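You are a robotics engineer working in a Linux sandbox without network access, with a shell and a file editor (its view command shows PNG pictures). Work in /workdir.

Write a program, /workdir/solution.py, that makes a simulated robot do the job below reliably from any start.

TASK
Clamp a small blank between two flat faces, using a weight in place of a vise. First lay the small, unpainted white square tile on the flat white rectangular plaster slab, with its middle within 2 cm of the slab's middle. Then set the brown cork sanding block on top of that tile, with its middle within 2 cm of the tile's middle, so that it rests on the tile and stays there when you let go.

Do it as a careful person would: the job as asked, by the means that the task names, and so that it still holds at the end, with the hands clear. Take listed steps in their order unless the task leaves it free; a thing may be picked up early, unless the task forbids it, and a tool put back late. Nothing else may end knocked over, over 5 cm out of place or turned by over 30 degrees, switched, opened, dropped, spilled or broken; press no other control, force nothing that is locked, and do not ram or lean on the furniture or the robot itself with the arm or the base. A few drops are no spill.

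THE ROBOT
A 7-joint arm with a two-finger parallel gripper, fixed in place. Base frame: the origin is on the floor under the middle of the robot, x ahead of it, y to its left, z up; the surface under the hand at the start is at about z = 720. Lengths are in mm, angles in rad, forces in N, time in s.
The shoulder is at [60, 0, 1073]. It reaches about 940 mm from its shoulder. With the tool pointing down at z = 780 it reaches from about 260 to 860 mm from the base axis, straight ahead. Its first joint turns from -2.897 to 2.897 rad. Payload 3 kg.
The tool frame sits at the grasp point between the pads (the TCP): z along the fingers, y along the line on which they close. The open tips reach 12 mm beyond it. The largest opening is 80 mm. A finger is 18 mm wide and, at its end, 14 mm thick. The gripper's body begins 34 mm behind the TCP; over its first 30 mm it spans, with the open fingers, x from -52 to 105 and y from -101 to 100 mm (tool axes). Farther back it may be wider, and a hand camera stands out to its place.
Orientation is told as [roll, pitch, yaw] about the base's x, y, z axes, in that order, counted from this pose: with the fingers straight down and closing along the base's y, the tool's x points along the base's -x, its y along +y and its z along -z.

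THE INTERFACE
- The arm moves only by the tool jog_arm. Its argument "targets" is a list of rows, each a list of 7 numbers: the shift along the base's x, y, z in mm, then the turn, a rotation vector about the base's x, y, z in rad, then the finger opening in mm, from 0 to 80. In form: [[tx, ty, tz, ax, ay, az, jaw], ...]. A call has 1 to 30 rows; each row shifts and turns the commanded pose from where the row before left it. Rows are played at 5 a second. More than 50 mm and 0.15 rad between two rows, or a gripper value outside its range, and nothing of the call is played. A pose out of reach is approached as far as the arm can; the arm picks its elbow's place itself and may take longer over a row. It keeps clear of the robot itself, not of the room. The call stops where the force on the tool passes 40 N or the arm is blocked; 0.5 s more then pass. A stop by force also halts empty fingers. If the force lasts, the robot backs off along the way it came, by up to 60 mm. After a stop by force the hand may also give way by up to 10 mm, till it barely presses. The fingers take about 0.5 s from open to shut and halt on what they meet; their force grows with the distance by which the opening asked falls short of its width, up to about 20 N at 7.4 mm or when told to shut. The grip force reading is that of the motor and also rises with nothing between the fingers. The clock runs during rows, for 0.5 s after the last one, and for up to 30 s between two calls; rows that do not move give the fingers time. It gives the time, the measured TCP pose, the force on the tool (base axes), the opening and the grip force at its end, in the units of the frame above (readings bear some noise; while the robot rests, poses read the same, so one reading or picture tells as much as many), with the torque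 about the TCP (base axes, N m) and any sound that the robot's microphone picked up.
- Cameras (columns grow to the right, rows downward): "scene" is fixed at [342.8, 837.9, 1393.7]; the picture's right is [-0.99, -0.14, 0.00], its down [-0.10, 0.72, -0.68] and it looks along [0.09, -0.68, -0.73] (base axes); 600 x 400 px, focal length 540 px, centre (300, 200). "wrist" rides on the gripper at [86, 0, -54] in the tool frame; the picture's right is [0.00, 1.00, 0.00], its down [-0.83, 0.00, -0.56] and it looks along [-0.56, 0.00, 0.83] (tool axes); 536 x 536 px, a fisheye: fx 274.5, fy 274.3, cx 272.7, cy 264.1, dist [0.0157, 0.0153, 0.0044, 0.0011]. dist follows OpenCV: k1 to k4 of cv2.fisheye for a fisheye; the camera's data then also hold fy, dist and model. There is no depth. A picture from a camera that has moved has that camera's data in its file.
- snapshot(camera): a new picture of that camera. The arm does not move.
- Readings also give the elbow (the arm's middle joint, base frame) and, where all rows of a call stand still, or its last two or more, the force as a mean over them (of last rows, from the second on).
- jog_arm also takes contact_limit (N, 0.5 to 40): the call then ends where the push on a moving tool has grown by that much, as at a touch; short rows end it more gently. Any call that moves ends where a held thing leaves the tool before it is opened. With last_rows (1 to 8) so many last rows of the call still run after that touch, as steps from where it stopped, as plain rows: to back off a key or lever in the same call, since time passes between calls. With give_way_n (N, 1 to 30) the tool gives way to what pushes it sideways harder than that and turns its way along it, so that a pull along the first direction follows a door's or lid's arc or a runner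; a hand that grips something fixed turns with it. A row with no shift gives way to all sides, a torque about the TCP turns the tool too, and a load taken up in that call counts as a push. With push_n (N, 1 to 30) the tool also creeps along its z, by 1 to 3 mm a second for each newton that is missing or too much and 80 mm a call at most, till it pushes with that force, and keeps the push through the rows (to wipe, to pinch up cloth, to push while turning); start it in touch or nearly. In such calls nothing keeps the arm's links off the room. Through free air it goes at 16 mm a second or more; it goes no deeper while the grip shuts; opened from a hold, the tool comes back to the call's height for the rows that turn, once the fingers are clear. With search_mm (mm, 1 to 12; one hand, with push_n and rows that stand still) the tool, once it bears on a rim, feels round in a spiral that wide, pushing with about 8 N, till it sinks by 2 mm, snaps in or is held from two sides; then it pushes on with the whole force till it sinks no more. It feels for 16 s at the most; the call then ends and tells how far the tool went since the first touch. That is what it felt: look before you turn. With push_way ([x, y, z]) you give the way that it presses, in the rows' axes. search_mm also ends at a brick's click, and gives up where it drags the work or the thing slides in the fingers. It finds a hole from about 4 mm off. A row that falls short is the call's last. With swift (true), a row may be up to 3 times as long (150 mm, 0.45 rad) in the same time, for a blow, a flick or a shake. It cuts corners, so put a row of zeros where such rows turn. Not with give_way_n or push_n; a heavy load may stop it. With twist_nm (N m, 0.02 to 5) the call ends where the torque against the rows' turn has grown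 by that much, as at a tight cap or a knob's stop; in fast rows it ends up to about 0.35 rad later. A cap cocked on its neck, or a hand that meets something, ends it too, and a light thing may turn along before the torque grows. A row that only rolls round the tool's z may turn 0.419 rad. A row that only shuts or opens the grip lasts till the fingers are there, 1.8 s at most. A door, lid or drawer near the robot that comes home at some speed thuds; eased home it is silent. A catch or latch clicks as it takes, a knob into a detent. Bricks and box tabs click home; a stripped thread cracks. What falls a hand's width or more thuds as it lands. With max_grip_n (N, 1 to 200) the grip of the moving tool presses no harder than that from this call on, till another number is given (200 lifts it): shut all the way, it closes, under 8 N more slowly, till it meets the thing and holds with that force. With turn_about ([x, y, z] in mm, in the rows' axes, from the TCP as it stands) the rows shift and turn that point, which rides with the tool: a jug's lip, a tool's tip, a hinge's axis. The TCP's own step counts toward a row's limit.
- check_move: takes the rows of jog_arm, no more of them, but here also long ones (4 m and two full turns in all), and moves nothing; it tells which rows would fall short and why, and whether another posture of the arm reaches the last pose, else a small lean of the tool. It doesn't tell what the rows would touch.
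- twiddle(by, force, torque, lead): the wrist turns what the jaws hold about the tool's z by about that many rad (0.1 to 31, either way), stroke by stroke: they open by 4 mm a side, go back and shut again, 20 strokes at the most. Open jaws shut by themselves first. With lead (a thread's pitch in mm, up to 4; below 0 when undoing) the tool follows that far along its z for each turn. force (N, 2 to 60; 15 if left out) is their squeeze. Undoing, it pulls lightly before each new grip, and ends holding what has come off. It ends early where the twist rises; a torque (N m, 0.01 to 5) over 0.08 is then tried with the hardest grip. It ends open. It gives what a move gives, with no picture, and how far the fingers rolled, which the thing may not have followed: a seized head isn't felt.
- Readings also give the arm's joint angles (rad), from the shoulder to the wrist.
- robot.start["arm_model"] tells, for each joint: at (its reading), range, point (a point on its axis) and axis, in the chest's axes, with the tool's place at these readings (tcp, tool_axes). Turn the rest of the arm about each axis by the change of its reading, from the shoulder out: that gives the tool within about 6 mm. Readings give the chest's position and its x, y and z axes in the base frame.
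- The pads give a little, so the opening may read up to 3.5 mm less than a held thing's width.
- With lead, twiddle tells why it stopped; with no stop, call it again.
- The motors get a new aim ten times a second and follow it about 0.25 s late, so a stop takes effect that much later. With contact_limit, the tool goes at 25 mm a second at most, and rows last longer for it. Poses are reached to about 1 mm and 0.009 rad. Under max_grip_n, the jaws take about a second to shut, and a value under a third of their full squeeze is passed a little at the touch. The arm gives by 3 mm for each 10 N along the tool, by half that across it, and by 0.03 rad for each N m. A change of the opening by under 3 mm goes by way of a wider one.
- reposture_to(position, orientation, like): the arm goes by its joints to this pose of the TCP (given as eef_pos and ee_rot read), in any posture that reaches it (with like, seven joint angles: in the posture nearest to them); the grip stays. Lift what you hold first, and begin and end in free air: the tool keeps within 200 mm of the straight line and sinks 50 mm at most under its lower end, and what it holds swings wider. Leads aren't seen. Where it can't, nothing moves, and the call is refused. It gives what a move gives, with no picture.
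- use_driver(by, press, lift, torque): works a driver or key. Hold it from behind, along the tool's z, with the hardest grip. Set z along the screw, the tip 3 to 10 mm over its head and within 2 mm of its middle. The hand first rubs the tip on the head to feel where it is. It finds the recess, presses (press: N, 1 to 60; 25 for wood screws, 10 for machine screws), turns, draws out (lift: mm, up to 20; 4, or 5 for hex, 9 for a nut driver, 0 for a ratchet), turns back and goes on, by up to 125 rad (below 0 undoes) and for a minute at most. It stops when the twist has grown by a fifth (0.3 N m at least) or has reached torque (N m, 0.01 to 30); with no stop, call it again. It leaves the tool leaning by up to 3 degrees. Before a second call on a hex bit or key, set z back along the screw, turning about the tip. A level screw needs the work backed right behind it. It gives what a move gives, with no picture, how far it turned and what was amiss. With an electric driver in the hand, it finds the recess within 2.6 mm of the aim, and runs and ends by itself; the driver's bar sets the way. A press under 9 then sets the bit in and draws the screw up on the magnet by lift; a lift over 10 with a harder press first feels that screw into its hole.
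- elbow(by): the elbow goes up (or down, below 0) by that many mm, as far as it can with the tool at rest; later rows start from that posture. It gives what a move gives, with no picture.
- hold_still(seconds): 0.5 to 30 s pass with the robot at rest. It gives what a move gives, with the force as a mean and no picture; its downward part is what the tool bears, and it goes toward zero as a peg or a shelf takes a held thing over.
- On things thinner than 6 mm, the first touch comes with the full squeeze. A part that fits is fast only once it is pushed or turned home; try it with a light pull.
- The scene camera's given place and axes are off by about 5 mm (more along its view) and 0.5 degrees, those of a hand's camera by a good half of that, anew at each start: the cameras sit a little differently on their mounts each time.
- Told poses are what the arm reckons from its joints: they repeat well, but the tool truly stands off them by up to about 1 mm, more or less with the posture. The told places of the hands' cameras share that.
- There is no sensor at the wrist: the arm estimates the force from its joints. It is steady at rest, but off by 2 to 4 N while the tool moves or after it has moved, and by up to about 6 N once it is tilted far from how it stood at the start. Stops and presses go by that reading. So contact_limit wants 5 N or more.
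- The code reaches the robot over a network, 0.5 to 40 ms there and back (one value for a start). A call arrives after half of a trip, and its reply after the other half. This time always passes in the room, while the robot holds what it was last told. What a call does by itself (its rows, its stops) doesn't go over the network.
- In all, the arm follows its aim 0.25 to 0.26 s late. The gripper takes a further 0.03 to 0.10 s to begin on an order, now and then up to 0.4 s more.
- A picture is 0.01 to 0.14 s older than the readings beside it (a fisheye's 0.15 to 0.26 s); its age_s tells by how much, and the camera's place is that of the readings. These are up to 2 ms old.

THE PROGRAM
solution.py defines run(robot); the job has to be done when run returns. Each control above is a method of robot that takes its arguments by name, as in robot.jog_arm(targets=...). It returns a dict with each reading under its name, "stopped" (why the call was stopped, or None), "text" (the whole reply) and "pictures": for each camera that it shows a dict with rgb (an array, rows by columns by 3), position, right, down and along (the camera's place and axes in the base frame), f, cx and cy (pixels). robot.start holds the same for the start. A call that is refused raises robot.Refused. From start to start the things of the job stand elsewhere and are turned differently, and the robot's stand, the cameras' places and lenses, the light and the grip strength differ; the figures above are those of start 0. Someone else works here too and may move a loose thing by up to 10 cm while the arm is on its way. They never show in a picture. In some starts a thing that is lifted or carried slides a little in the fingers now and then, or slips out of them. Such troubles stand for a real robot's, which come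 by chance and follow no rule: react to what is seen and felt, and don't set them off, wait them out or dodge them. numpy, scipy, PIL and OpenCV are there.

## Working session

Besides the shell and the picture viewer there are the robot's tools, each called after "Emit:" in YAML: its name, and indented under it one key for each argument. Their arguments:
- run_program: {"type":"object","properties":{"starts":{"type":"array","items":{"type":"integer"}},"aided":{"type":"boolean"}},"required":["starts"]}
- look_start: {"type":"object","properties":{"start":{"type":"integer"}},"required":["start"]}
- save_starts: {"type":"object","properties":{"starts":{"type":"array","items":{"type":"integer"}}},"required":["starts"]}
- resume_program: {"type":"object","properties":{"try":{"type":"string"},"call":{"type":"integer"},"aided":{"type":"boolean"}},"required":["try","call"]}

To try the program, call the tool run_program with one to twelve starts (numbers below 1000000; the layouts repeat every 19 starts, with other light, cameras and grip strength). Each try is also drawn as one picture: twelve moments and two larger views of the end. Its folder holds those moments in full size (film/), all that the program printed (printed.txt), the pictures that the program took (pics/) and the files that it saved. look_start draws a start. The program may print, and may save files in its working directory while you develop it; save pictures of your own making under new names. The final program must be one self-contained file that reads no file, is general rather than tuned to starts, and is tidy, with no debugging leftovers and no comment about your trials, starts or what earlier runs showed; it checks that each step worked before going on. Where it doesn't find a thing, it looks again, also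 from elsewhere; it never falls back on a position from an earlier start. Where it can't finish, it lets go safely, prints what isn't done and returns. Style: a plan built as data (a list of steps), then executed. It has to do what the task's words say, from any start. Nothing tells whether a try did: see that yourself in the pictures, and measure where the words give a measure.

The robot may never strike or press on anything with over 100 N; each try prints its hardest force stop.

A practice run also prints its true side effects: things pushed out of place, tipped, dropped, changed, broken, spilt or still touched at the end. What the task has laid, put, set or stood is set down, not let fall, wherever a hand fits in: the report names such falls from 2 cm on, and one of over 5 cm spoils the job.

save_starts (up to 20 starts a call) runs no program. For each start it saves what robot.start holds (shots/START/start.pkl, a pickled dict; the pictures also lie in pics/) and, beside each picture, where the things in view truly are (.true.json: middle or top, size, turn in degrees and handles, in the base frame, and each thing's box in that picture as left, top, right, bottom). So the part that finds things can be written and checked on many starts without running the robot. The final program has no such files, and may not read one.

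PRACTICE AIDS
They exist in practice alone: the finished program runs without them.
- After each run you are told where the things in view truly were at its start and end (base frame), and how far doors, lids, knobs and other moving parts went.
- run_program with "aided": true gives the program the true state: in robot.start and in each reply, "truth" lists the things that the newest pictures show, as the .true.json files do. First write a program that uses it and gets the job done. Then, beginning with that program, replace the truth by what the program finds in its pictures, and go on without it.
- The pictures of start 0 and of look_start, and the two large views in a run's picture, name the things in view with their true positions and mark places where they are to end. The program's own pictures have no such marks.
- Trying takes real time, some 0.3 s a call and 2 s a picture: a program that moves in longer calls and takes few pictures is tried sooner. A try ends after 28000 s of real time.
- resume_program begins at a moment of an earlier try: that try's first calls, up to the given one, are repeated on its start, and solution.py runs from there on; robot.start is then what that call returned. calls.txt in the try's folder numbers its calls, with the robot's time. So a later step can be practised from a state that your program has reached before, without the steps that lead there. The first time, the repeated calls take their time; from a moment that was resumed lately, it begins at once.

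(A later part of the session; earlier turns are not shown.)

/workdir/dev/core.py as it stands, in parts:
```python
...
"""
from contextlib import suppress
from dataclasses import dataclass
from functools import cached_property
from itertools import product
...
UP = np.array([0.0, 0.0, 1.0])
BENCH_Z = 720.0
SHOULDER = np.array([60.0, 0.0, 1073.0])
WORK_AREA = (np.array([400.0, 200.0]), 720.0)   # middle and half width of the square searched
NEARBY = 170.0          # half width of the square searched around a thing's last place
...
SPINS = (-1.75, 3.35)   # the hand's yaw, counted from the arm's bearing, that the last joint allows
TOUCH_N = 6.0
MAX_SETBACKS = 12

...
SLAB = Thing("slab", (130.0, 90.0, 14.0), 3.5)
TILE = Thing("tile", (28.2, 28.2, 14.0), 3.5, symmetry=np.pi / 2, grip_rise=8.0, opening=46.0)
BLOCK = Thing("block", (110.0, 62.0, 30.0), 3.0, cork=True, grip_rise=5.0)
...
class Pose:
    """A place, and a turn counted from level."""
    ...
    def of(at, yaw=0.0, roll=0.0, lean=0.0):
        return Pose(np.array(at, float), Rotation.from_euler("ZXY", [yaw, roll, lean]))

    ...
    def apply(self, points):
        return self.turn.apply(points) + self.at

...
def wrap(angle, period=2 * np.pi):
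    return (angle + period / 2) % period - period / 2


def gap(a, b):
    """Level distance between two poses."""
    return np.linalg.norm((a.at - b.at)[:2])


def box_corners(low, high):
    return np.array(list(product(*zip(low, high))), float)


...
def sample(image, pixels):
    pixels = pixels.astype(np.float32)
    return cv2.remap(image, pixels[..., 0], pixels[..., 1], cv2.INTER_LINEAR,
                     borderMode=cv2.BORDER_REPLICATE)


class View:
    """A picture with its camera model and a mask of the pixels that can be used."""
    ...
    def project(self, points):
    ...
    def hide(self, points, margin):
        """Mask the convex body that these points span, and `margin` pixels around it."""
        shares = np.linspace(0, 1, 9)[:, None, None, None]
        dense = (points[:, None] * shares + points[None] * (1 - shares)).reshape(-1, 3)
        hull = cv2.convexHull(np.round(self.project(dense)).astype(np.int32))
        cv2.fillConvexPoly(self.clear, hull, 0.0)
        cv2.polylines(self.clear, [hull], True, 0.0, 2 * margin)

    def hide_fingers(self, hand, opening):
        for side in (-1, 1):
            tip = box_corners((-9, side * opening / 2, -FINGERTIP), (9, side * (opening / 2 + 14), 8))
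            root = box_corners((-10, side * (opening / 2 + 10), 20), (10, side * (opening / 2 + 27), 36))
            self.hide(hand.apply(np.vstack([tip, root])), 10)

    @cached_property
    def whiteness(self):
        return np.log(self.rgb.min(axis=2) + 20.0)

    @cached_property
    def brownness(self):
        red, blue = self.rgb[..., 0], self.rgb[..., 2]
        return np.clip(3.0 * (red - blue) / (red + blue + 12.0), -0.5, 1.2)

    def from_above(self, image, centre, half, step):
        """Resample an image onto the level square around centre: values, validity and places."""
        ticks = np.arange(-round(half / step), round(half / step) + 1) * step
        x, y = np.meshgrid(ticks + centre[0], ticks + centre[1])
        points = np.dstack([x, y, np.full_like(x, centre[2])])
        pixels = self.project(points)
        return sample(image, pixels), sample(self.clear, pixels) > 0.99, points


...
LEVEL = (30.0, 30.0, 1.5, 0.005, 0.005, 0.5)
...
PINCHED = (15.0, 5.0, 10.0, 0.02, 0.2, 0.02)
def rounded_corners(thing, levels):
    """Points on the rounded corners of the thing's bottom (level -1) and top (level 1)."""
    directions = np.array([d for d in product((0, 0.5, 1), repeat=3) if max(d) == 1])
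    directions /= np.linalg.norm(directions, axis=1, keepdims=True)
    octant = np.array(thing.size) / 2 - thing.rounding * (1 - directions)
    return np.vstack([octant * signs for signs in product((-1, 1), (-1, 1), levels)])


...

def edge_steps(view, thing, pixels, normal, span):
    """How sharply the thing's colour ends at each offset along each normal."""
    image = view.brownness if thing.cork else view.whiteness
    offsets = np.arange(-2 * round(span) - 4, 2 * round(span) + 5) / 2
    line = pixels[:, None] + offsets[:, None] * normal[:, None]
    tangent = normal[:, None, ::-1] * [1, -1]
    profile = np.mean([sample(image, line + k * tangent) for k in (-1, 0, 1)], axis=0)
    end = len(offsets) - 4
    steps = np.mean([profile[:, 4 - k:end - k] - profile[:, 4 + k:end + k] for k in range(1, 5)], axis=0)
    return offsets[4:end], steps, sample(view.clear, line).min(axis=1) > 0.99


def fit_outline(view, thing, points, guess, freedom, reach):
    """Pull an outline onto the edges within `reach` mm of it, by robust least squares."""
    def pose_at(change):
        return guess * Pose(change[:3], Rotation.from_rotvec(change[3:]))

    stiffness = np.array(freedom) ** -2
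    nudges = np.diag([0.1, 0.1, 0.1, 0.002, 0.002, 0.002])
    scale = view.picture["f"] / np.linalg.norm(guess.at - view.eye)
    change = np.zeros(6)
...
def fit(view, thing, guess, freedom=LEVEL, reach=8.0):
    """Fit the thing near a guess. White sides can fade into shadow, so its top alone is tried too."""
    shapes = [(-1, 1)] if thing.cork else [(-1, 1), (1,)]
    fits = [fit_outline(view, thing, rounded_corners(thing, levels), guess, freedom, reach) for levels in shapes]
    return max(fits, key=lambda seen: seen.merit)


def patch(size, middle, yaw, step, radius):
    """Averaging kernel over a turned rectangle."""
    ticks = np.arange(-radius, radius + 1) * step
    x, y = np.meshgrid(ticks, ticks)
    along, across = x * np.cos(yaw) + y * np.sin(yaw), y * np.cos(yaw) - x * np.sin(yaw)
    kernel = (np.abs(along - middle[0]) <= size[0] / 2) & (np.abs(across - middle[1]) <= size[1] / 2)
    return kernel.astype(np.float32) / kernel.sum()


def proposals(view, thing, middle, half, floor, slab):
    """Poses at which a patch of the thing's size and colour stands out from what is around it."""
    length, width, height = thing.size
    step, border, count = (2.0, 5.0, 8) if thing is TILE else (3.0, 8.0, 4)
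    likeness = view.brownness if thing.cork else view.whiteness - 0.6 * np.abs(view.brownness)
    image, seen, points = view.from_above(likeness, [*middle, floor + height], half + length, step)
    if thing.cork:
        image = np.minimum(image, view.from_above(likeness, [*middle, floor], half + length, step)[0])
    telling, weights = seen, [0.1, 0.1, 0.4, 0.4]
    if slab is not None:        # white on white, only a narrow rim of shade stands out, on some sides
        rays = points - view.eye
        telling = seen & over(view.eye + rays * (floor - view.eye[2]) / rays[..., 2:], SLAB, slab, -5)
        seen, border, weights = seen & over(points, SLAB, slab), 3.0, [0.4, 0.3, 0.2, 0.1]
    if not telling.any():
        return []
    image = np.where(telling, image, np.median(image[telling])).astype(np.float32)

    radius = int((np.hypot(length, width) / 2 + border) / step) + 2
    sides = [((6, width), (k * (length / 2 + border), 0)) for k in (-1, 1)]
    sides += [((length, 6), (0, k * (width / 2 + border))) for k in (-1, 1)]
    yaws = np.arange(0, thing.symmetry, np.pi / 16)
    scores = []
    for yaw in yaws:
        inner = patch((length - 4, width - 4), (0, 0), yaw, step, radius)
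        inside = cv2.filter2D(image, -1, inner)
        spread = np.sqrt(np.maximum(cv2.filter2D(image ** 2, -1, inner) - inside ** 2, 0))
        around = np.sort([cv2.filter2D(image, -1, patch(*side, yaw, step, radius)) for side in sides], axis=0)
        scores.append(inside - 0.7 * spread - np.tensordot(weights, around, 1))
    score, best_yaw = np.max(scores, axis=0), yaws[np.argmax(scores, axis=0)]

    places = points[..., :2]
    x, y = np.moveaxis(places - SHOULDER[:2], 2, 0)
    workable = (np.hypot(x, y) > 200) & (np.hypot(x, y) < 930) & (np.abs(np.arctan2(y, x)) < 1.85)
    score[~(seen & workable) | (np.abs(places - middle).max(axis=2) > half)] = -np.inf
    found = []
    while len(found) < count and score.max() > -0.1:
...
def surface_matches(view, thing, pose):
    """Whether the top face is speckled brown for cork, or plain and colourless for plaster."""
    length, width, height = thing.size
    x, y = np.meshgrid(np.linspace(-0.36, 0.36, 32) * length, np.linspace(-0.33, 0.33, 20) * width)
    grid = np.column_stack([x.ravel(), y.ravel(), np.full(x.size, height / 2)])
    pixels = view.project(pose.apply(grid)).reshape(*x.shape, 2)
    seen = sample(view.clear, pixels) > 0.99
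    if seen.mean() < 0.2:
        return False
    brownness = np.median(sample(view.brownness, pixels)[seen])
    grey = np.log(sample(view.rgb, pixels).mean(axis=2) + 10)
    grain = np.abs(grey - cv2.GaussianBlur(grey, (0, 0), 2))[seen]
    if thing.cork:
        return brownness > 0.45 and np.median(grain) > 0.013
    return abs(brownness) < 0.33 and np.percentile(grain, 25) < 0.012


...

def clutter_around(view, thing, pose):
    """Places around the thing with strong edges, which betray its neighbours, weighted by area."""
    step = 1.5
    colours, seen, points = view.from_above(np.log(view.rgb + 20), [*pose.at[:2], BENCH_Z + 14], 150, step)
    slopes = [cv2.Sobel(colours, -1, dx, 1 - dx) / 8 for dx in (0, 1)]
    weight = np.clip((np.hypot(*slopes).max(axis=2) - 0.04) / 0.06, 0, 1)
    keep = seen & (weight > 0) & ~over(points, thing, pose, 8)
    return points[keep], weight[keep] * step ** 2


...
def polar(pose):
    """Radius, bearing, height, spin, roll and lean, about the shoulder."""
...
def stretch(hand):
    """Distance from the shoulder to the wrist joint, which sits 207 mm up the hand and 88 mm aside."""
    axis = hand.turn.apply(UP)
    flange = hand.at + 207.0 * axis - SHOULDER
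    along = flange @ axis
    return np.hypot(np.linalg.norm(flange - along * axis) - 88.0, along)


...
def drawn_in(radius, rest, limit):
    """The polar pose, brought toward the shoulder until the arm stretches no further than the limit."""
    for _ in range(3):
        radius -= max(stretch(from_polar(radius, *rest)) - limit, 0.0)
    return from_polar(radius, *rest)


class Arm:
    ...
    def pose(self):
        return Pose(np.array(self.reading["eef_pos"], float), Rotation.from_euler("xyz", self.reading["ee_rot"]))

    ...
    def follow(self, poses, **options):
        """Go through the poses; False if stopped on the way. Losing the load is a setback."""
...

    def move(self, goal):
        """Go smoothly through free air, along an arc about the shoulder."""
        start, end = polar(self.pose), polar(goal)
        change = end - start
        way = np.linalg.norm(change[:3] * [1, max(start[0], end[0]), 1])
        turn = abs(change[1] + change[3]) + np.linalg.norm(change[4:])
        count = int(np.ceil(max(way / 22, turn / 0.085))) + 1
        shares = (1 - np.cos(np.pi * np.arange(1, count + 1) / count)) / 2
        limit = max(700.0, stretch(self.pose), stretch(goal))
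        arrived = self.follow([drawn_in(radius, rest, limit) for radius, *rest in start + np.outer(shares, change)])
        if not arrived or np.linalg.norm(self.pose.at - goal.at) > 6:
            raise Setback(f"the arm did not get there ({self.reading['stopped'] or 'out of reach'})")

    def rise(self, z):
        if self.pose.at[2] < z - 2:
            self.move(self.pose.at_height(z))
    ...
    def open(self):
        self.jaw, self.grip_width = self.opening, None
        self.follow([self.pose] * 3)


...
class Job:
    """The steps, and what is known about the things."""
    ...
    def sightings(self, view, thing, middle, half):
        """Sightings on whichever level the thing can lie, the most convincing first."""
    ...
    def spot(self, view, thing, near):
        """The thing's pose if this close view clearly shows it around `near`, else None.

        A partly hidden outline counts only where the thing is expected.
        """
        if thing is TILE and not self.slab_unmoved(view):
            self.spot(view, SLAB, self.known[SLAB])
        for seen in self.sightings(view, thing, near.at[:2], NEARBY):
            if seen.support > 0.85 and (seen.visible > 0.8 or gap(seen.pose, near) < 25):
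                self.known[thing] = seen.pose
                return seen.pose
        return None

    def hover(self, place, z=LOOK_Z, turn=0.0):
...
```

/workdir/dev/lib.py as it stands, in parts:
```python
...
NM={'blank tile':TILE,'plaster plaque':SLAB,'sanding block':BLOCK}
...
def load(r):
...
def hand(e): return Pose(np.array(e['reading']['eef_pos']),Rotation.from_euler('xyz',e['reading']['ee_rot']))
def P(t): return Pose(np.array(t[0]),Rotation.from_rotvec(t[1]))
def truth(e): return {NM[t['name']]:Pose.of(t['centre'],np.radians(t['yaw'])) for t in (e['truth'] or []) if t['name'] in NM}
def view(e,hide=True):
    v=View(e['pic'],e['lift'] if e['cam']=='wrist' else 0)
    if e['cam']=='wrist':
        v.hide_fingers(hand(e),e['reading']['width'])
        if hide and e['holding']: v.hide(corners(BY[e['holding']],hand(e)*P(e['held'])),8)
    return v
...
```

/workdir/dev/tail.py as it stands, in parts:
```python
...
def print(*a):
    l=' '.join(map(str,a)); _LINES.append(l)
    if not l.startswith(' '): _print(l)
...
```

View /workdir/dev/a.png

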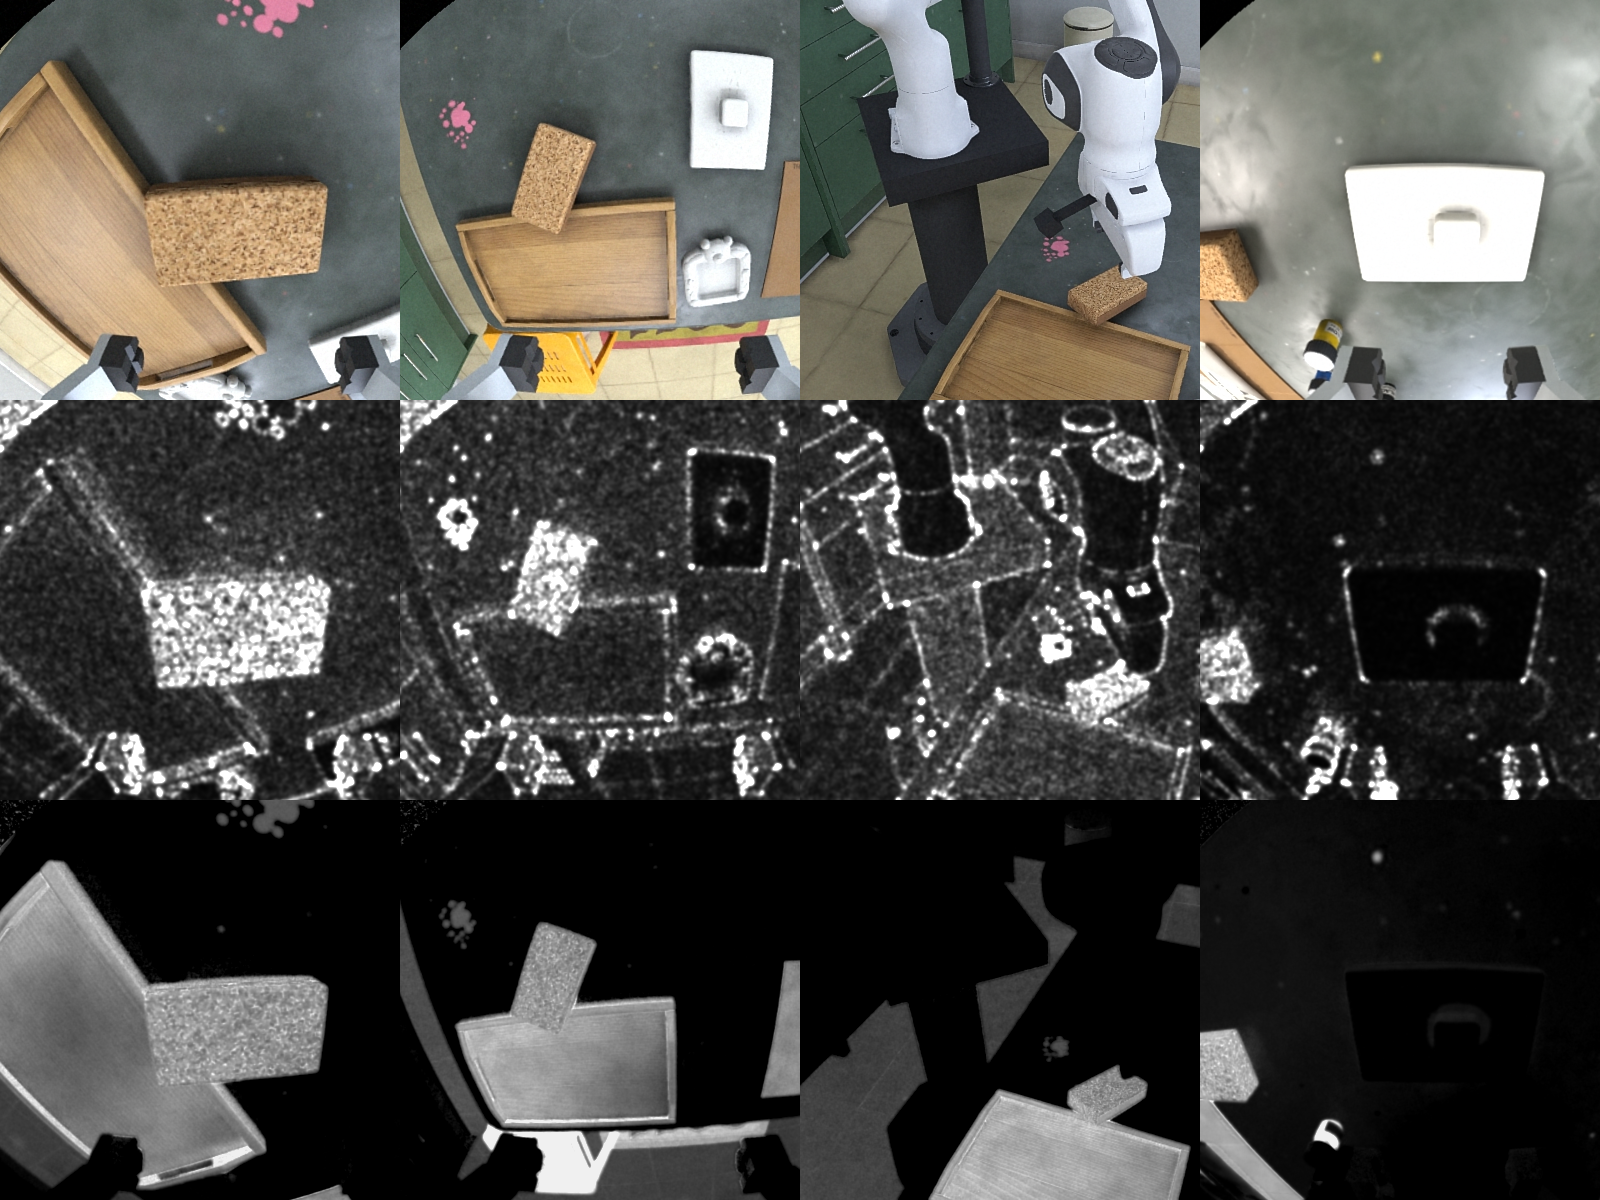

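```bash
cd /workdir && cp dev/core.py dev/core_005.py && python - <<'EOF'
s=open('dev/core.py').read()
s=s.replace('''    def from_above(self, image''','''    @cached_property
    def speckle(self):
        """How spotty the picture is: its weaker curvature, which straight edges and wood grain lack."""
        grey = cv2.GaussianBlur(np.log(self.rgb.mean(axis=2) + 10), (0, 0), 0.7)
        xx, xy, yy = (cv2.Sobel(grey, -1, 2 - k, k) / 4 for k in range(3))
        return cv2.GaussianBlur(np.abs(np.abs(xx + yy) / 2 - np.hypot((xx - yy) / 2, xy)), (0, 0), 1.5)

    @cached_property
    def corkiness(self):
        spotty = np.clip(self.speckle / 0.010, 0.35, 1.0)
        return self.brownness * cv2.morphologyEx(spotty, cv2.MORPH_CLOSE, np.ones((5, 5), np.uint8))

    def from_above(self, image''')
open('dev/core.py','w').write(s)
EOF
cat > dev/t10.py <<'EOF'
import sys; sys.path.insert(0,'dev')
from lib import *
def face(v,pose,size):
    x,y=np.meshgrid(np.linspace(-.36,.36,32)*size[0],np.linspace(-.33,.33,20)*size[1])
    p=v.project(pose.apply(np.column_stack([x.ravel(),y.ravel(),np.full(x.size,size[2]/2)]))).reshape(20,32,2)
    ok=sample(v.clear,p)>.99
    return np.median(sample(v.speckle,p)[ok])*1000 if ok.mean()>.4 else None
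for r in sorted(glob.glob('runs/00[45]_*')):
    r=r.split('/')[1]; D={k:[] for k in ('close','held','far','scene','tray','trayS')}
    for n,e in list(load(r).items())[:40]:
        T=truth(e); v=view(e,False)
        if BLOCK in T:
            k='scene' if e['cam']=='scene' else 'held' if e['holding']=='block' else 'close' if np.linalg.norm(v.eye-T[BLOCK].at)<230 else 'far'
            D[k].append(face(v,T[BLOCK],BLOCK.size))
        for t in e['truth']:
            if t['name'] in('casting tray','flattened carton'): D['tray' if e['cam']=='wrist' else 'trayS'].append(face(v,Pose.of(t['centre'],np.radians(t['yaw'])),(t['size'][0],t['size'][1],-10)))
    print(r,' '.join(f'{k} {min(x):.1f}-{max(x):.1f}' for k,x in ((k,[a for a in x if a]) for k,x in D.items()) if x))
EOF
python dev/t10.py
```

```text
004_start0 close 11.1-11.3 held 9.0-9.2 far 8.4-8.5 tray 1.8-2.9
004_start15 close 10.9-11.4 held 8.7-9.4 far 5.8-5.8 scene 11.8-11.8 tray 1.0-1.6 trayS 3.0-3.4
004_start2 close 7.9-11.4 held 9.5-9.6 far 10.0-10.0 tray 2.1-2.9
004_start3 far 3.9-12.4 scene 1.6-15.2 tray 1.1-2.0
004_start6 close 12.7-13.1 held 10.0-10.2 tray 1.6-2.7
004_start8 close 9.9-10.3 held 8.9-9.4 tray 2.7-4.0
005_start10 close 12.1-12.7 held 9.6-9.9 far 6.7-9.3 tray 1.2-2.3
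005_start11 close 11.5-12.2 held 9.7-9.7 far 9.2-11.3 tray 1.5-9.3
005_start12 close 15.1-15.7 held 11.9-11.9 far 8.8-16.4 scene 16.7-17.6 tray 2.7-3.8 trayS 4.3-4.4
005_start13 far 4.3-10.9 scene 24.7-26.2 tray 1.0-1.6
005_start14 close 12.1-12.6 held 9.5-9.9 far 7.6-7.6
005_start16 close 11.0-11.2 held 7.8-8.0 far 10.1-10.1 tray 1.2-1.6
005_start17 close 10.7-11.3 held 9.1-9.4 far 5.7-10.2 tray 2.4-3.6
005_start3 close 11.9-12.2 held 10.0-10.1 tray 1.3-1.9
005_start4 close 15.0-16.1 held 11.2-11.2 far 8.5-14.8 tray 1.7-3.1
005_start5 close 14.2-14.6 held 11.2-11.3 far 13.3-16.4 tray 1.3-2.2
005_start7 close 11.4-11.9 held 8.9-9.4 tray 2.9-3.9
005_start9 close 12.7-12.9 held 10.3-10.4 tray 1.8-2.8
```

```bash
cd /workdir && python - <<'EOF'
s=open('dev/core.py').read()
s=s.replace("from contextlib import suppress\n","from contextlib import suppress\nfrom copy import copy\n")
s=s.replace("self.speckle / 0.010","self.speckle / 0.009")
s=s.replace("TOUCH_N = 6.0\n","BURNT_OUT = 243.0       # brightness from which the picture shows no more detail\nTOUCH_N = 6.0\n")
s=s.replace('''    def hide_fingers(self''','''    def within(self, points):
        """This view, with all masked but the convex figure that the points span."""
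        part = copy(self)
        part.clear = self.clear.copy()
        part.hide(points, 1)
        part.clear = self.clear - part.clear
        return part

    def hide_fingers(self''')
s=s.replace('''    """How sharply the thing's colour ends at each offset along each normal."""
    image = view.brownness if thing.cork else view.whiteness''','''    """How sharply the thing's colour ends at each offset along each normal, and where that can be told."""
    image = view.corkiness if thing.cork else view.whiteness''')
s=s.replace('''    return offsets[4:end], steps, sample(view.clear, line).min(axis=1) > 0.99
''','''    in_view = (sample(view.clear, line).min(axis=1) > 0.99) & (sample(view.rgb, line).min(axis=(1, 2)) < BURNT_OUT)
    return offsets[4:end], steps, in_view
''')
s=s.replace("likeness = view.brownness if thing.cork else","likeness = view.corkiness if thing.cork else")
old=s[s.index("    grey = np.log(sample(view.rgb, pixels).mean(axis=2) + 10)"):s.index("def clutter_around(")]
new='''    if thing.cork:
        return brownness > 0.45 and np.median(sample(view.speckle, pixels)[seen]) > 0.005
    grey = np.log(sample(view.rgb, pixels).mean(axis=2) + 10)
    grain = np.abs(grey - cv2.GaussianBlur(grey, (0, 0), 2))[seen]
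    return abs(brownness) < 0.33 and np.percentile(grain, 25) < 0.012


def detect(view, thing, middle, half, floor=BENCH_Z, freedom=LEVEL, slab=None):
    """Sightings of the thing on the level `floor` around `middle`; with `slab`, only those on it."""
    guesses = proposals(view, thing, middle, half, floor, slab)
    least_visible, least_contrast = 0.55, 0.15 if thing.cork else 0.25
    if slab is not None:        # faint and partial outlines count here, but not the slab's own edges
        inner = np.array(SLAB.size) / 2 - [4, 4, 0]
        view = view.within(slab.apply(box_corners(inner * [-1, -1, 1], inner)))
        least_visible, least_contrast = 0.25, 0.04
    fits = [fit(view, thing, guess, freedom, thing.size[1] / 4) for guess in guesses]
    return [seen for seen in fits
            if seen.support > 0.65 and seen.visible > least_visible and seen.contrast > least_contrast
            and surface_matches(view, thing, seen.pose)]


'''
s=s.replace(old,new)
open('dev/core.py','w').write(s)
EOF
cat > dev/t7.py <<'EOF'
# tile on slab through the real pipeline, also with simulated overexposure
import sys; sys.path.insert(0,'dev')
from lib import *
from multiprocessing import Pool
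def one(r):
    out=[]; k=0
    for n,e in load(r).items():
        T=truth(e)
        if TILE not in T or SLAB not in T or not 738<T[TILE].at[2]<744 or e['holding']=='tile' or e['cam']!='wrist': continue
        if BLOCK in T and gap(T[BLOCK],T[TILE])<25 or gap(hand(e),T[TILE])>90 or hand(e).at[2]>900: continue
        k+=1
        if k>(6 if '13' not in r else 20): break
        for gain in GAINS:
            e2=dict(e); e2['pic']=dict(e['pic'],rgb=np.clip(e['pic']['rgb']*gain,0,255).astype(np.uint8))
            v=view(e2); sl=fit(v,SLAB,T[SLAB]).pose
            F=sorted(detect(v,TILE,sl.at[:2],65,734,slab=sl),key=lambda x:-x.merit*(1+x.visible))
            ok=[x for x in F if gap(x.pose,T[TILE])<9]; bad=[x for x in F if gap(x.pose,T[TILE])>=9]
            f=lambda x:f's{x.support:.2f} v{x.visible:.2f} c{x.contrast:.2f} d{gap(x.pose,T[TILE]):.0f}'
            good=bool(ok) and F[0] is ok[0] and ok[0].support>0.85
            out.append((gain,good,f'{r} #{n} g{gain} '+(f(ok[0]) if ok else 'MISSED')+('   false '+f(bad[0]) if bad else '')))
    return out
GAINS=(1.0,1.2,1.35)
if __name__=='__main__':
    cv2.setNumThreads(1)
    R=[r.split('/')[1] for g in sys.argv[1:] for r in sorted(glob.glob('runs/'+g))]
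    with Pool(2) as p: O=[x for o in p.imap(one,R) for x in o]
    for g in GAINS:
        print('gain',g,sum(x[1] for x in O if x[0]==g),'/',sum(x[0]==g for x in O))
        for x in [x for x in O if x[0]==g and not x[1]][:14]: print('  ',x[2])
EOF
python dev/t7.py '004_*' '005_*'
```

```text
gain 1.0 74 / 75
   005_start13 #44 g1.0 s0.83 v0.55 c0.22 d2   false s0.92 v0.26 c0.17 d34
gain 1.2 73 / 75
   005_start13 #46 g1.2 MISSED
   005_start13 #85 g1.2 MISSED
gain 1.35 57 / 75
   005_start13 #23 g1.35 MISSED
   005_start13 #25 g1.35 MISSED
   005_start13 #30 g1.35 MISSED
   005_start13 #46 g1.35 MISSED
   005_start13 #49 g1.35 MISSED
   005_start13 #54 g1.35 MISSED
   005_start13 #57 g1.35 MISSED
   005_start13 #62 g1.35 MISSED
   005_start13 #69 g1.35 MISSED
   005_start13 #77 g1.35 MISSED
   005_start13 #82 g1.35 MISSED
   005_start13 #85 g1.35 MISSED
   005_start13 #90 g1.35 MISSED
   005_start13 #97 g1.35 MISSED
```

```bash
cd /workdir && python - <<'EOF'
s=open('dev/core.py').read()
s=s.replace('''def clutter_around(''','''def lost_in_glare(view, tile):
    """Whether the picture is burnt out where a tile lies on the slab, so that it could not show."""
    brightness, seen, _ = view.from_above(view.rgb.min(axis=2), tile.at + UP * TILE.height / 2, 20, 2.0)
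    on_slab = abs(tile.at[2] - TILE.height / 2 - SLAB.height - BENCH_Z) < 6
    return on_slab and seen.any() and np.median(brightness[seen]) > BURNT_OUT


def clutter_around(''')
s=s.replace('''        A partly hidden outline counts only where the thing is expected.
''','''        A partly hidden outline counts only where the thing is expected. A tile that was felt to
        come to rest on the slab is taken to be there while glare hides it and it shows nowhere else.
''')
s=s.replace('''                return seen.pose
        return None
''','''                return seen.pose
        return near if thing is TILE and near is self.known.get(TILE) and lost_in_glare(view, near) else None
''')
old=s[s.index("    def move(self, goal):"):s.index("        if not arrived or")]
new='''    def move(self, goal):
        """Go smoothly through free air: straight, but around the robot and within the arm's reach."""
        start, end = polar(self.pose), polar(goal)
        change = end - start
        way = np.linalg.norm(change[:3] * [1, max(start[0], end[0]), 1])
        turn = abs(change[1] + change[3]) + np.linalg.norm(change[4:])
        count = int(np.ceil(max(way / 22, turn / 0.085))) + 1
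        shares = (1 - np.cos(np.pi * np.arange(1, count + 1) / count)) / 2
        path = start + np.outer(shares, change)
        if abs(change[1]) < 1.4:
            x, y, _ = (self.pose.at + np.outer(shares, goal.at - self.pose.at) - SHOULDER).T
            path[:, 0], path[:, 1] = np.maximum(np.hypot(x, y), min(start[0], end[0], 350)), np.arctan2(y, x)
        limit = max(700.0, stretch(self.pose), stretch(goal))
        arrived = self.follow([drawn_in(radius, rest, limit) for radius, *rest in path])
'''
s=s.replace(old,new)
open('dev/core.py','w').write(s)
EOF
cat > dev/t11.py <<'EOF'
# block fits: pipeline results on logged pictures
import sys; sys.path.insert(0,'dev')
from lib import *
from multiprocessing import Pool
class R: start={}
def one(r):
    out=[]; k=0
    for n,e in load(r).items():
        T=truth(e)
        if BLOCK not in T or e['cam']!='wrist': continue
        tt=[t['tilt'] for t in e['truth'] if t['name']=='sanding block'][0]
        H=hand(e)
        if e['holding']=='block':
            v=view(e,False); x=max([fit(v,BLOCK,H*P(e['held'])*Pose.of([0,0,0],lean=l),PINCHED,12) for l in (0,-.2,.2)],key=lambda x:x.support); kind='held'
        elif gap(H,T[BLOCK])<110 and 'check' in e['where'] or 'pick' in e['where'] and gap(H,T[BLOCK])<60 and H.at[2]>800:
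            k+=1
            if k>8: continue
            S=Job(R).sightings(view(e),BLOCK,H.at[:2],NEARBY); kind='free'
            if not S: out.append(('miss',r,n,0,0,0,np.zeros(3),0,0,0)); continue
            x=S[0]
        else: continue
        out.append((kind,r,n,x.support,x.visible,float(x.contrast),x.pose.at-T[BLOCK].at,np.degrees(x.pose.tilt),tt,np.degrees(wrap(x.pose.yaw-T[BLOCK].yaw,np.pi))))
    return out
if __name__=='__main__':
    cv2.setNumThreads(1)
    R_=[r.split('/')[1] for g in sys.argv[1:] for r in sorted(glob.glob('runs/'+g))]
    with Pool(2) as p: O=[x for o in p.imap(one,R_) for x in o]
    for kind in ('held','free'):
        X=[x for x in O if x[0]==kind]
        print(kind,len(X),'s',np.percentile([x[3] for x in X],[0,10,50]).round(2),'c',np.percentile([x[5] for x in X],[0,50]).round(2),'z',np.percentile([x[6][2] for x in X],[0,50,100]).round(1),'tilt err',np.percentile([abs(x[7]-x[8]) for x in X],[50,90,100]).round(1))
    for x in O:
        if x[3]<0.93 or x[8]>5 and x[0]=='free': print(x[0],x[1],x[2],f's{x[3]:.2f} v{x[4]:.2f} c{x[5]:.2f}',np.round(x[6],1),f'tilt {x[7]:.1f}/{x[8]} yaw {x[9]:.1f}')
EOF
python dev/t11.py '004_*' '005_*'
```

```text
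held 56 s [0.96 1.   1.  ] c [0.38 0.45] z [-2.9  0.8  3.9] tilt err [2.6 3.6 4.5]
free 69 s [0.92 0.97 1.  ] c [0.44 0.49] z [-4.   0.   3.3] tilt err [ 1.1  2.7 11.8]
free 004_start15 37 s0.92 v1.00 c0.44 [ 5.2  4.  -2.4] tilt 11.8/0 yaw 2.1
free 005_start12 44 s0.97 v1.00 c0.45 [-0.3 -1.9  0.2] tilt 11.4/10 yaw 0.7
free 005_start12 46 s0.96 v1.00 c0.49 [ 2.7 -2.7 -0.2] tilt 10.7/10 yaw 1.2
free 005_start12 49 s0.96 v1.00 c0.44 [-1.1 -1.9  0.1] tilt 10.9/10 yaw 0.8
free 005_start12 53 s0.98 v1.00 c0.49 [ 2.9 -3.4 -0.4] tilt 10.8/10 yaw 1.1
free 005_start12 55 s0.96 v1.00 c0.46 [-0.9 -2.3  0.9] tilt 11.5/10 yaw 0.7
free 005_start12 58 s0.97 v1.00 c0.48 [ 2.3 -2.7  0.4] tilt 11.2/10 yaw 1.1
```

```bash
cd /workdir && python - <<'EOF'
s=open('dev/core.py').read()
s=s.replace('''def edge_steps(view, thing, pixels, normal, span):
    """How sharply the thing's colour ends at each offset along each normal, and where that can be told."""
    image = view.corkiness if thing.cork else view.whiteness
''','''def edge_steps(view, image, pixels, normal, span):
    """How sharply the image falls at each offset along each normal, and where that can be told."""
''')
s=s.replace("def fit_outline(view, thing, points,","def fit_outline(view, image, points,")
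s=s.replace("edge_steps(view, thing, pixels","edge_steps(view, image, pixels")
old=s[s.index('    """Fit the thing near a guess.'):s.index("def patch(")]
new='''    """Fit the thing near a guess.

    White sides can fade into shadow, so the top is tried alone too. Cork shows most exactly by
    its colour, but against wood only by its speckle.
    """
    whole, top = rounded_corners(thing, (-1, 1)), rounded_corners(thing, (1,))
    if thing.cork:
        cues = [(view.brownness, whole, 1.0), (view.corkiness, whole, 0.92)]
    else:
        cues = [(view.whiteness, whole, 1.0), (view.whiteness, top, 1.0)]
    fits = [(fit_outline(view, image, points, guess, freedom, reach), trust) for image, points, trust in cues]
    return max(fits, key=lambda entry: entry[0].merit * entry[1])[0]


'''
s=s.replace(old,new)
open('dev/core.py','w').write(s)
EOF
python dev/t11.py '004_*' '005_*'
```

```text
held 56 s [0.96 1.   1.  ] c [0.38 0.47] z [-2.6  0.7  4.3] tilt err [2.4 3.7 5.3]
free 69 s [0.93 0.98 1.  ] c [0.43 0.48] z [-3.4  0.5  3.5] tilt err [1.2 2.3 3. ]
free 005_start12 28 s0.93 v1.00 c0.47 [-0.8 -1.5  0.3] tilt 1.8/0 yaw -0.0
free 005_start12 44 s0.97 v1.00 c0.45 [-0.3 -1.9  0.2] tilt 11.4/10 yaw 0.7
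free 005_start12 46 s0.96 v1.00 c0.49 [ 2.7 -2.7 -0.2] tilt 10.7/10 yaw 1.2
free 005_start12 49 s0.96 v1.00 c0.44 [-1.1 -1.9  0.1] tilt 10.9/10 yaw 0.8
free 005_start12 53 s0.98 v1.00 c0.49 [ 2.9 -3.4 -0.4] tilt 10.8/10 yaw 1.1
free 005_start12 55 s0.96 v1.00 c0.46 [-0.9 -2.3  0.9] tilt 11.5/10 yaw 0.7
free 005_start12 58 s0.97 v1.00 c0.48 [ 2.3 -2.7  0.4] tilt 11.2/10 yaw 1.1
```

```bash
cd /workdir && sed -i "s/v=view(e,False); x=max/v=View(e['pic'],e['lift']); x=max/" dev/t11.py && python dev/t11.py '004_*' '005_*' | head -2; grep -h "measure_held" runs/005_start{3,5,7,16}/trace.txt | awk 'NR%3==0' | cut -c1-200 | head -14
```

```text
held 56 s [0.92 0.99 1.  ] c [0.41 0.46] z [-3.4 -1.3  1.1] tilt err [0.4 0.8 1. ]
free 69 s [0.93 0.98 1.  ] c [0.43 0.48] z [-3.4  0.5  3.5] tilt err [1.2 2.3 3. ]
    fit measure_held block: moved [-0.7 -1.6 -1.9] inhand [ 1.  -1.6 -6.4] [-0.3 -0.3  0.2] s1.00 v0.80 c0.45 err [ 1.6 -5.  -1.9] -0.2 truetilt 0
    fit measure_held block: moved [-0.1 -0.2 -0. ] inhand [ 1.1 -1.8 -6.4] [-0.5 -0.5  0.6] s0.90 v0.80 c0.47 err [ 2.8 -4.5 -1.7] -0.2 truetilt 0
    fit measure_held block: moved [ 0.2  0.2 -0.2] inhand [ 1.1 -1.5 -6.5] [-0.6  0.1 -0.2] s0.94 v0.80 c0.47 err [ 2.2 -4.5 -2.7] -0.1 truetilt 1
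    fit measure_held block: moved [ 1.4  1.8 -1.3] inhand [ 0.4 -1.8 -5.8] [-0.1  0.3  0.4] s1.00 v0.77 c0.44 err [ 1.7  1.1 -1.3] -0.2 truetilt 0
    fit measure_held block: moved [ 0.4 -1.3  0.1] inhand [ 0.4 -0.5 -5.6] [-0.1  0.3  0.5] s1.00 v0.76 c0.50 err [ 0.6  0.9 -1.2] 0.2 truetilt 1
    fit measure_held block: moved [-0.2  0.1 -0.2] inhand [ 0.6 -0.6 -5.8] [-0.3  0.1  0.7] s1.00 v0.77 c0.49 err [ 0.2  1.1 -2.1] -0.6 truetilt 1
    fit measure_held block: moved [-5.2 -3.6  0.2] inhand [ 1.   5.8 -5.6] [ 0.6 -0.2 -9.8] s1.00 v0.69 c0.44 err [-5.1 -3.1  0.2] -0.1 truetilt 0
    fit measure_held block: moved [-2.7  0.3 -0. ] inhand [ 2.4  3.5 -5.3] [  0.7  -0.3 -10.4] s1.00 v0.68 c0.47 err [ 1.  -2.9 -0.1] 0.5 truetilt 0
    fit measure_held block: moved [ 0.2  0.2 -0.2] inhand [ 2.1  3.5 -5.5] [  0.6  -0.1 -10.3] s1.00 v0.68 c0.47 err [ 1.5 -3.   0.7] 0.4 truetilt 0
    fit measure_held block: moved [0.3 0.5 0.4] inhand [ 0.4 -0.6 -4.8] [0.3 0.2 0.3] s1.00 v0.69 c0.45 err [-0.1  2.   0.4] 0.1 truetilt 0
    fit measure_held block: moved [-0.2  0.2  0.2] inhand [ 0.7 -0.6 -4.7] [0.3 0.3 0.5] s0.98 v0.69 c0.48 err [-0.5  2.1  0.1] 0.5 truetilt 0
    fit measure_held block: moved [-0.1 -0.  -0. ] inhand [ 0.7 -0.5 -4.4] [0.4 0.2 0.2] s0.97 v0.69 c0.46 err [-0.   1.5  1.1] -0.3 truetilt 0
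```

```bash
cd /workdir && grep -v "fit slab" runs/005_start14/trace.txt | sed -n '/tile rests/,$p' | awk '!/measure_held/ || ++k%3==0' | cut -c1-210 | head -60; grep -B6 -A8 "slipped" runs/005_start9/trace.txt | cut -c1-210
```

```text
The tile rests on the slab, 2 mm from its middle.
    see block: [336.  276.  735.2] y125 t0.0 s0.94 v1.00 c0.45 err [-18.   -5.    0.2] -0.0 truetilt 0
  #26 t48.0 pick/approach/find/hover/move/follow rows9 [336.1, 275.3, 850.1] [-0.004, -0.003, -2.629] w45.9 F[0.0, -0.5, 0.3] q4,6,7 [2.752, 0.379, -2.684]  
  #27 snap wrist pick/approach/find/look/snapshot
    see block: [358.2 283.4 736.7] y125 t1.0 s1.00 v1.00 c0.48 err [4.2 2.4 1.7] 0.2 truetilt 0 | [358.2 283.4 736.7] y125 t0.9 s1.00 v1.00 c0.47
    grasp block polar [411.4    0.76 740.     1.43   0.     0.  ] stretch 347 crowd [3.75, 0.02, 3.75, 0.02]
  #28 t52.9 pick/approach/move/follow rows19 [358.6, 284.0, 840.2] [0.003, -0.002, 2.194] w79.9 F[-0.8, -1.5, 1.6] q4,6,7 [2.677, 0.377, -1.208]  
  #29 snap wrist pick/approach/look/snapshot
    see block: [357.6 280.3 736.4] y125 t1.3 s1.00 v1.00 c0.46 err [ 3.6 -0.7  1.4] 0.2 truetilt 0 | [357.6 280.4 736.3] y125 t1.2 s1.00 v1.00 c0.46
  #30 t54.7 pick/move/follow rows4 [357.8, 279.8, 789.6] [-0.003, 0.003, 2.185] w79.9 F[-2.4, -3.7, 2.0] q4,6,7 [2.634, 0.276, -0.932]  
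  #31 t57.5 pick/lower/follow rows17 [357.7, 281.0, 762.4] [0.0, 0.003, 2.185] w79.9 F[-1.8, -1.9, 3.9] q4,6,7 [2.588, 0.232, -0.827] STOP stopped in row 11: the force on the tool changed by as much as was aske
  #32 t58.5 pick/lower/follow rows8 [357.5, 280.7, 762.4] [0.0, 0.003, 2.185] w79.7 F[-1.0, -1.9, 2.7] q4,6,7 [2.59, 0.23, -0.827] STOP stopped in row 2: the force on the tool changed by as much as was asked; t
Could not pick up the block: the fingers met something on the way down to the block.
  #33 t59.6 free_hand/let_go/open/follow rows3 [357.5, 280.7, 762.5] [-0.002, 0.003, 2.185] w79.9 F[-1.2, -1.9, 2.7] q4,6,7 [2.59, 0.229, -0.826]  
  #34 t61.1 free_hand/let_go/rise/move/follow rows5 [357.1, 279.8, 849.9] [0.007, -0.001, 2.184] w79.9 F[-0.8, -2.4, -0.7] q4,6,7 [2.695, 0.396, -1.279]  
  #35 t62.0 pick/approach/find/hover/move/follow rows2 [357.7, 281.1, 850.0] [-0.005, -0.005, 2.185] w79.9 F[-1.6, -3.6, 0.7] q4,6,7 [2.698, 0.38, -1.276]  
  #36 snap wrist pick/approach/find/look/snapshot
    see block: [306.1 267.8 737.7] y124 t1.6 s1.00 v1.00 c0.48 err [ 4.1 -0.2  2.7] 0.1 truetilt 0 | [306.2 267.8 737.8] y124 t1.7 s1.00 v0.99 c0.47
  #37 t64.1 pick/approach/find/hover/move/follow rows4 [307.2, 267.2, 850.6] [-0.002, 0.005, 2.25] w79.9 F[0.0, -1.5, -0.3] q4,6,7 [2.84, 0.342, -1.534]  
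  #38 snap wrist pick/approach/find/look/snapshot
    see block: [305.  267.  737.5] y124 t1.2 s1.00 v1.00 c0.47 err [ 3.  -1.   2.5] -0.2 truetilt 0 | [305.  267.  737.4] y124 t1.1 s1.00 v1.00 c0.47
    grasp block polar [362.35   0.83 740.     1.33   0.     0.  ] stretch 302 crowd [5.12, 3.25, 5.12, 3.25]
  #39 t65.9 pick/approach/move/follow rows3 [304.6, 267.4, 839.4] [0.002, -0.002, 2.163] w79.9 F[0.2, -1.1, 2.6] q4,6,7 [2.843, 0.3, -1.342]  
  #40 snap wrist pick/approach/look/snapshot
    see block: [305.6 267.6 736. ] y124 t0.9 s1.00 v1.00 c0.48 err [ 3.6 -0.4  1. ] -0.4 truetilt 0 | [305.6 267.6 736. ] y124 t0.9 s1.00 v1.00 c0.48
  #41 t67.8 pick/move/follow rows4 [305.3, 267.6, 789.8] [0.0, 0.002, 2.154] w79.9 F[-2.2, -2.4, 1.4] q4,6,7 [2.765, 0.208, -0.785]  
  #42 t71.8 pick/lower/follow rows17 [305.9, 267.4, 740.8] [0.0, 0.002, 2.162] w79.9 F[0.0, -1.1, -0.1] q4,6,7 [2.649, 0.138, -0.473]  
  #43 t73.1 pick/close/follow rows3 [305.9, 267.3, 740.9] [-0.002, 0.002, 2.162] w61.5 F[0.2, -1.3, -0.3] q4,6,7 [2.649, 0.138, -0.473]  
  #44 snap wrist pick/look/snapshot
    fit measure_held block: moved [ 1.3  2.2 -0.7] inhand [ 1.5 -2.2 -6.6] [0.6 0.3 0.4] s1.00 v0.75 c0.42 err [ 2.9  0.8 -0.7] 0.5 truetilt 0
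  #45 t75.2 pick/rise/move/follow rows5 [305.7, 267.3, 807.1] [-0.002, 0.0, 2.162] w0.0 F[-1.0, -0.5, 0.4] q4,6,7 [2.794, 0.239, -0.904] STOP stopped in row 5: the held thing left the tool; the commanded pose i
Could not pick up the block: it slipped out of the fingers.
  #46 t76.7 free_hand/let_go/open/follow rows3 [305.7, 267.3, 807.1] [-0.002, 0.0, 2.162] w80.1 F[-1.0, -0.4, 0.5] q4,6,7 [2.794, 0.239, -0.904]  
  #47 t77.9 free_hand/let_go/rise/move/follow rows3 [305.4, 267.0, 849.6] [0.0, -0.004, 2.164] w80.1 F[-1.3, -2.2, -0.9] q4,6,7 [2.838, 0.349, -1.546]  
  #48 t78.8 pick/approach/find/hover/move/follow rows2 [307.4, 270.0, 850.8] [0.0, 0.0, 2.163] w80.1 F[-2.0, -2.4, 0.2] q4,6,7 [2.827, 0.354, -1.524]  
  #49 snap wrist pick/approach/find/look/snapshot
    see block: [307.1 267.1 736.2] y126 t1.5 s1.00 v1.00 c0.47 err [ 3.1 -0.9  1.2] 0.6 truetilt 0 | [307.1 267.2 736.1] y126 t1.5 s1.00 v1.00 c0.47
    grasp block polar [363.91   0.82 740.     1.37   0.     0.  ] stretch 303 crowd [5.8, 2.98, 5.8, 2.98]
  #50 t80.5 pick/approach/move/follow rows2 [306.6, 267.6, 840.2] [0.0, 0.004, 2.197] w80.1 F[-0.8, -1.6, 1.8] q4,6,7 [2.838, 0.304, -1.353]  
  #51 snap wrist pick/approach/look/snapshot
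    see block: [307.5 267.6 736. ] y126 t1.0 s1.00 v1.00 c0.48 err [ 3.5 -0.4  1. ] 0.6 truetilt 0 | [307.5 267.7 735.9] y126 t0.9 s1.00 v1.00 c0.48
  #52 t82.4 pick/move/follow rows4 [307.6, 267.1, 789.0] [-0.005, 0.0, 2.194] w80.1 F[-1.2, -1.5, 2.7] q4,6,7 [2.744, 0.243, -0.724]  
  #53 t86.3 pick/lower/follow rows17 [307.3, 267.7, 740.2] [0.004, -0.005, 2.194] w80.1 F[-1.3, -1.1, 2.8] q4,6,7 [2.632, 0.192, -0.461]  
  #54 t87.6 pick/close/follow rows3 [307.3, 268.0, 740.3] [0.003, -0.005, 2.186] w61.5 F[-2.7, -0.1, 3.8] q4,6,7 [2.632, 0.192, -0.45]  
  #55 snap wrist pick/look/snapshot
    fit measure_held block: moved [ 1.   1.8 -0.7] inhand [ 0.4 -1.8 -6. ] [-0.  -0.3  0.9] s1.00 v0.75 c0.42 err [ 2.5  0.4 -0.7] 0.2 truetilt 0
  #56 t90.2 pick/rise/move/follow rows5 [307.5, 267.6, 806.3] [0.005, -0.001, 2.185] w0.0 F[-0.5, -0.3, 0.2] q4,6,7 [2.775, 0.272, -0.866] STOP stopped in row 5: the held thing left the tool; the commanded pose
Could not pick up the block: it slipped out of the fingers.
  #57 t91.7 free_hand/let_go/open/follow rows3 [307.5, 267.6, 806.3] [0.005, -0.001, 2.185] w80.1 F[-0.3, -0.4, 0.2] q4,6,7 [2.775, 0.272, -0.866]  
  #58 t92.9 free_hand/let_go/rise/move/follow rows3 [307.6, 267.6, 850.1] [0.009, -0.002, 2.187] w80.1 F[-0.4, -0.3, -0.8] q4,6,7 [2.829, 0.361, -1.524]  
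  #59 t93.8 pick/approach/find/hover/move/follow rows2 [308.6, 268.7, 850.3] [-0.003, -0.002, 2.187] w80.1 F[-1.3, -1.3, -0.3] q4,6,7 [2.833, 0.344, -1.52]  
  #60 snap wrist pick/approach/find/look/snapshot
    see block: [313.2 275.  736.9] y139 t1.7 s1.00 v1.00 c0.48 err [ 3.2 -0.   1.9] -0.5 truetilt 0 | [313.2 275.  736.9] y140 t1.8 s1.00 v1.00 c0.48
    grasp block polar [373.76   0.83 740.     1.61   0.     0.  ] stretch 312 crowd [4.55, 3.02, 4.55, 3.02]
  #61 t95.8 pick/approach/move/follow rows4 [313.7, 274.9, 839.9] [0.002, 0.002, 2.431] w80.1 F[-0.9, -1.7, 1.3] q4,6,7 [2.803, 0.319, -1.478]  
  #62 snap wrist pick/approach/look/snapshot
    see block: [313.7 275.3 736.3] y140 t1.0 s1.00 v1.00 c0.47 err [3.7 0.3 1.3] -0.3 truetilt 0 | [313.7 275.3 736.4] y140 t0.9 s1.00 v1.00 c0.47
  #63 t97.8 pick/move/follow rows4 [313.5, 275.9, 789.6] [0.0, 0.003, 2.438] w80.1 F[-1.5, -1.3, 2.2] q4,6,7 [2.721, 0.25, -1.023]  
  #64 t101.7 pick/lower/follow rows17 [313.4, 275.2, 740.3] [-0.007, -0.003, 2.44] w80.1 F[-0.2, -1.8, 1.9] q4,6,7 [2.616, 0.176, -0.737]  
  #65 t103.0 pick/close/follow rows3 [313.3, 275.3, 740.4] [-0.005, -0.004, 2.438] w61.5 F[-0.2, -2.0, 1.5] q4,6,7 [2.616, 0.178, -0.738]  
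  #32 t58.4 pick/close/follow rows3 [444.1, 92.7, 740.2] [0.004, 0.0, -0.957] w61.5 F[1.5, -1.4, 0.5] q4,6,7 [2.615, 0.108, 0.609]  
  #33 snap wrist pick/look/snapshot
    fit measure_held block: moved [ 0.1 -1.6 -1.3] inhand [ 1.5 -1.3 -6.5] [-0.  -0.4  0.3] s1.00 v0.74 c0.44 err [-0.1 -1.3 -1.3] 0.1 truetilt 0
    fit measure_held block: moved [ 0.1 -1.6 -1.3] inhand [ 1.5 -1.3 -6.5] [ 0.  -0.3  0.2] s1.00 v0.74 c0.44 err [-0.1 -1.3 -1.3] 0.2 truetilt 0
    fit measure_held block: moved [ 0.1 -1.6 -1.3] inhand [ 1.5 -1.3 -6.5] [-0.  -0.3  0.3] s1.00 v0.74 c0.44 err [-0.1 -1.3 -1.3] 0.2 truetilt 0
  #34 t60.6 pick/rise/move/follow rows5 [443.9, 92.6, 807.0] [0.005, 0.0, -0.957] w0.0 F[0.8, 0.1, -0.4] q4,6,7 [2.712, 0.255, 0.871] STOP stopped in row 5: the held thing left the tool; the commanded pose is n
Could not pick up the block: it slipped out of the fingers.
  #35 t62.3 free_hand/let_go/open/follow rows3 [444.0, 92.6, 807.0] [0.005, 0.0, -0.957] w80.0 F[0.8, 0.2, -0.6] q4,6,7 [2.712, 0.255, 0.871]  
  #36 t63.5 free_hand/let_go/rise/move/follow rows3 [443.6, 92.7, 850.3] [0.005, -0.002, -0.957] w80.0 F[0.8, -0.5, 0.2] q4,6,7 [2.747, 0.36, 1.136]  
  #37 t64.5 pick/approach/find/hover/move/follow rows2 [444.4, 90.5, 850.2] [0.0, -0.002, -0.964] w80.0 F[-0.3, 0.3, -0.3] q4,6,7 [2.744, 0.368, 1.143]  
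  #38 snap wrist pick/approach/find/look/snapshot
    see block: [444.2  93.7 735.5] y134 t2.5 s1.00 v1.00 c0.47 err [-0.8 -0.3  0.5] -0.1 truetilt 0 | [444.2  93.7 735.5] y134 t2.4 s1.00 v1.00 c0.47
    grasp block polar [395.43   0.24 740.    -1.04   0.     0.  ] stretch 332 crowd [1.56, 2.58, 1.56, 2.58]
  #39 t66.3 pick/approach/move/follow rows3 [443.2, 93.6, 839.9] [0.0, 0.0, -0.801] w80.0 F[0.6, -1.5, 0.9] q4,6,7 [2.74, 0.339, 0.929]  
  #40 snap wrist pick/approach/look/snapshot
```

```bash
cd /workdir && cat dev/core.py dev/tail.py > solution.py && cat > dev/t12.py <<'EOF'
# first leads from the start's scene picture
import sys; sys.path.insert(0,'dev')
from lib import *
import json
from multiprocessing import Pool
def one(k):
    st=pickle.load(open(f'shots/{k}/start.pkl','rb'))
    T={NM[t['name']]:Pose.of(t['centre'],np.radians(t['yaw'])) for t in json.load(open(glob.glob(f'shots/{k}/pics/*scene*.true.json')[0]))['things'] if t['name'] in NM}
    class R: start=st
    j=Job(R); v=View(st['pictures']['scene']); o=[]
    for th in (SLAB,TILE,BLOCK):
        S=j.sightings(v,th,*WORK_AREA)
        if th is SLAB: j.known[SLAB]=T[SLAB]
        if not S or gap(S[0].pose,T[th])>30: o.append(f'{k} {th.name} WRONG '+str([(np.round(x.pose.at),round(x.support,2),round(x.visible,2),round(float(x.contrast),2)) for x in S[:3]])+f' true {T[th].at}')
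    return o
if __name__=='__main__':
    cv2.setNumThreads(1)
    K=sorted(int(x.split('/')[1]) for x in glob.glob('shots/*'))
    with Pool(2) as p:
        for o in p.imap(one,K):
            for l in o: print(l)
    print(len(K),'starts')
EOF
time python dev/t12.py
```

```text
19 starts
real	1m22.644s
user	2m36.067s
sys	0m5.060s
```

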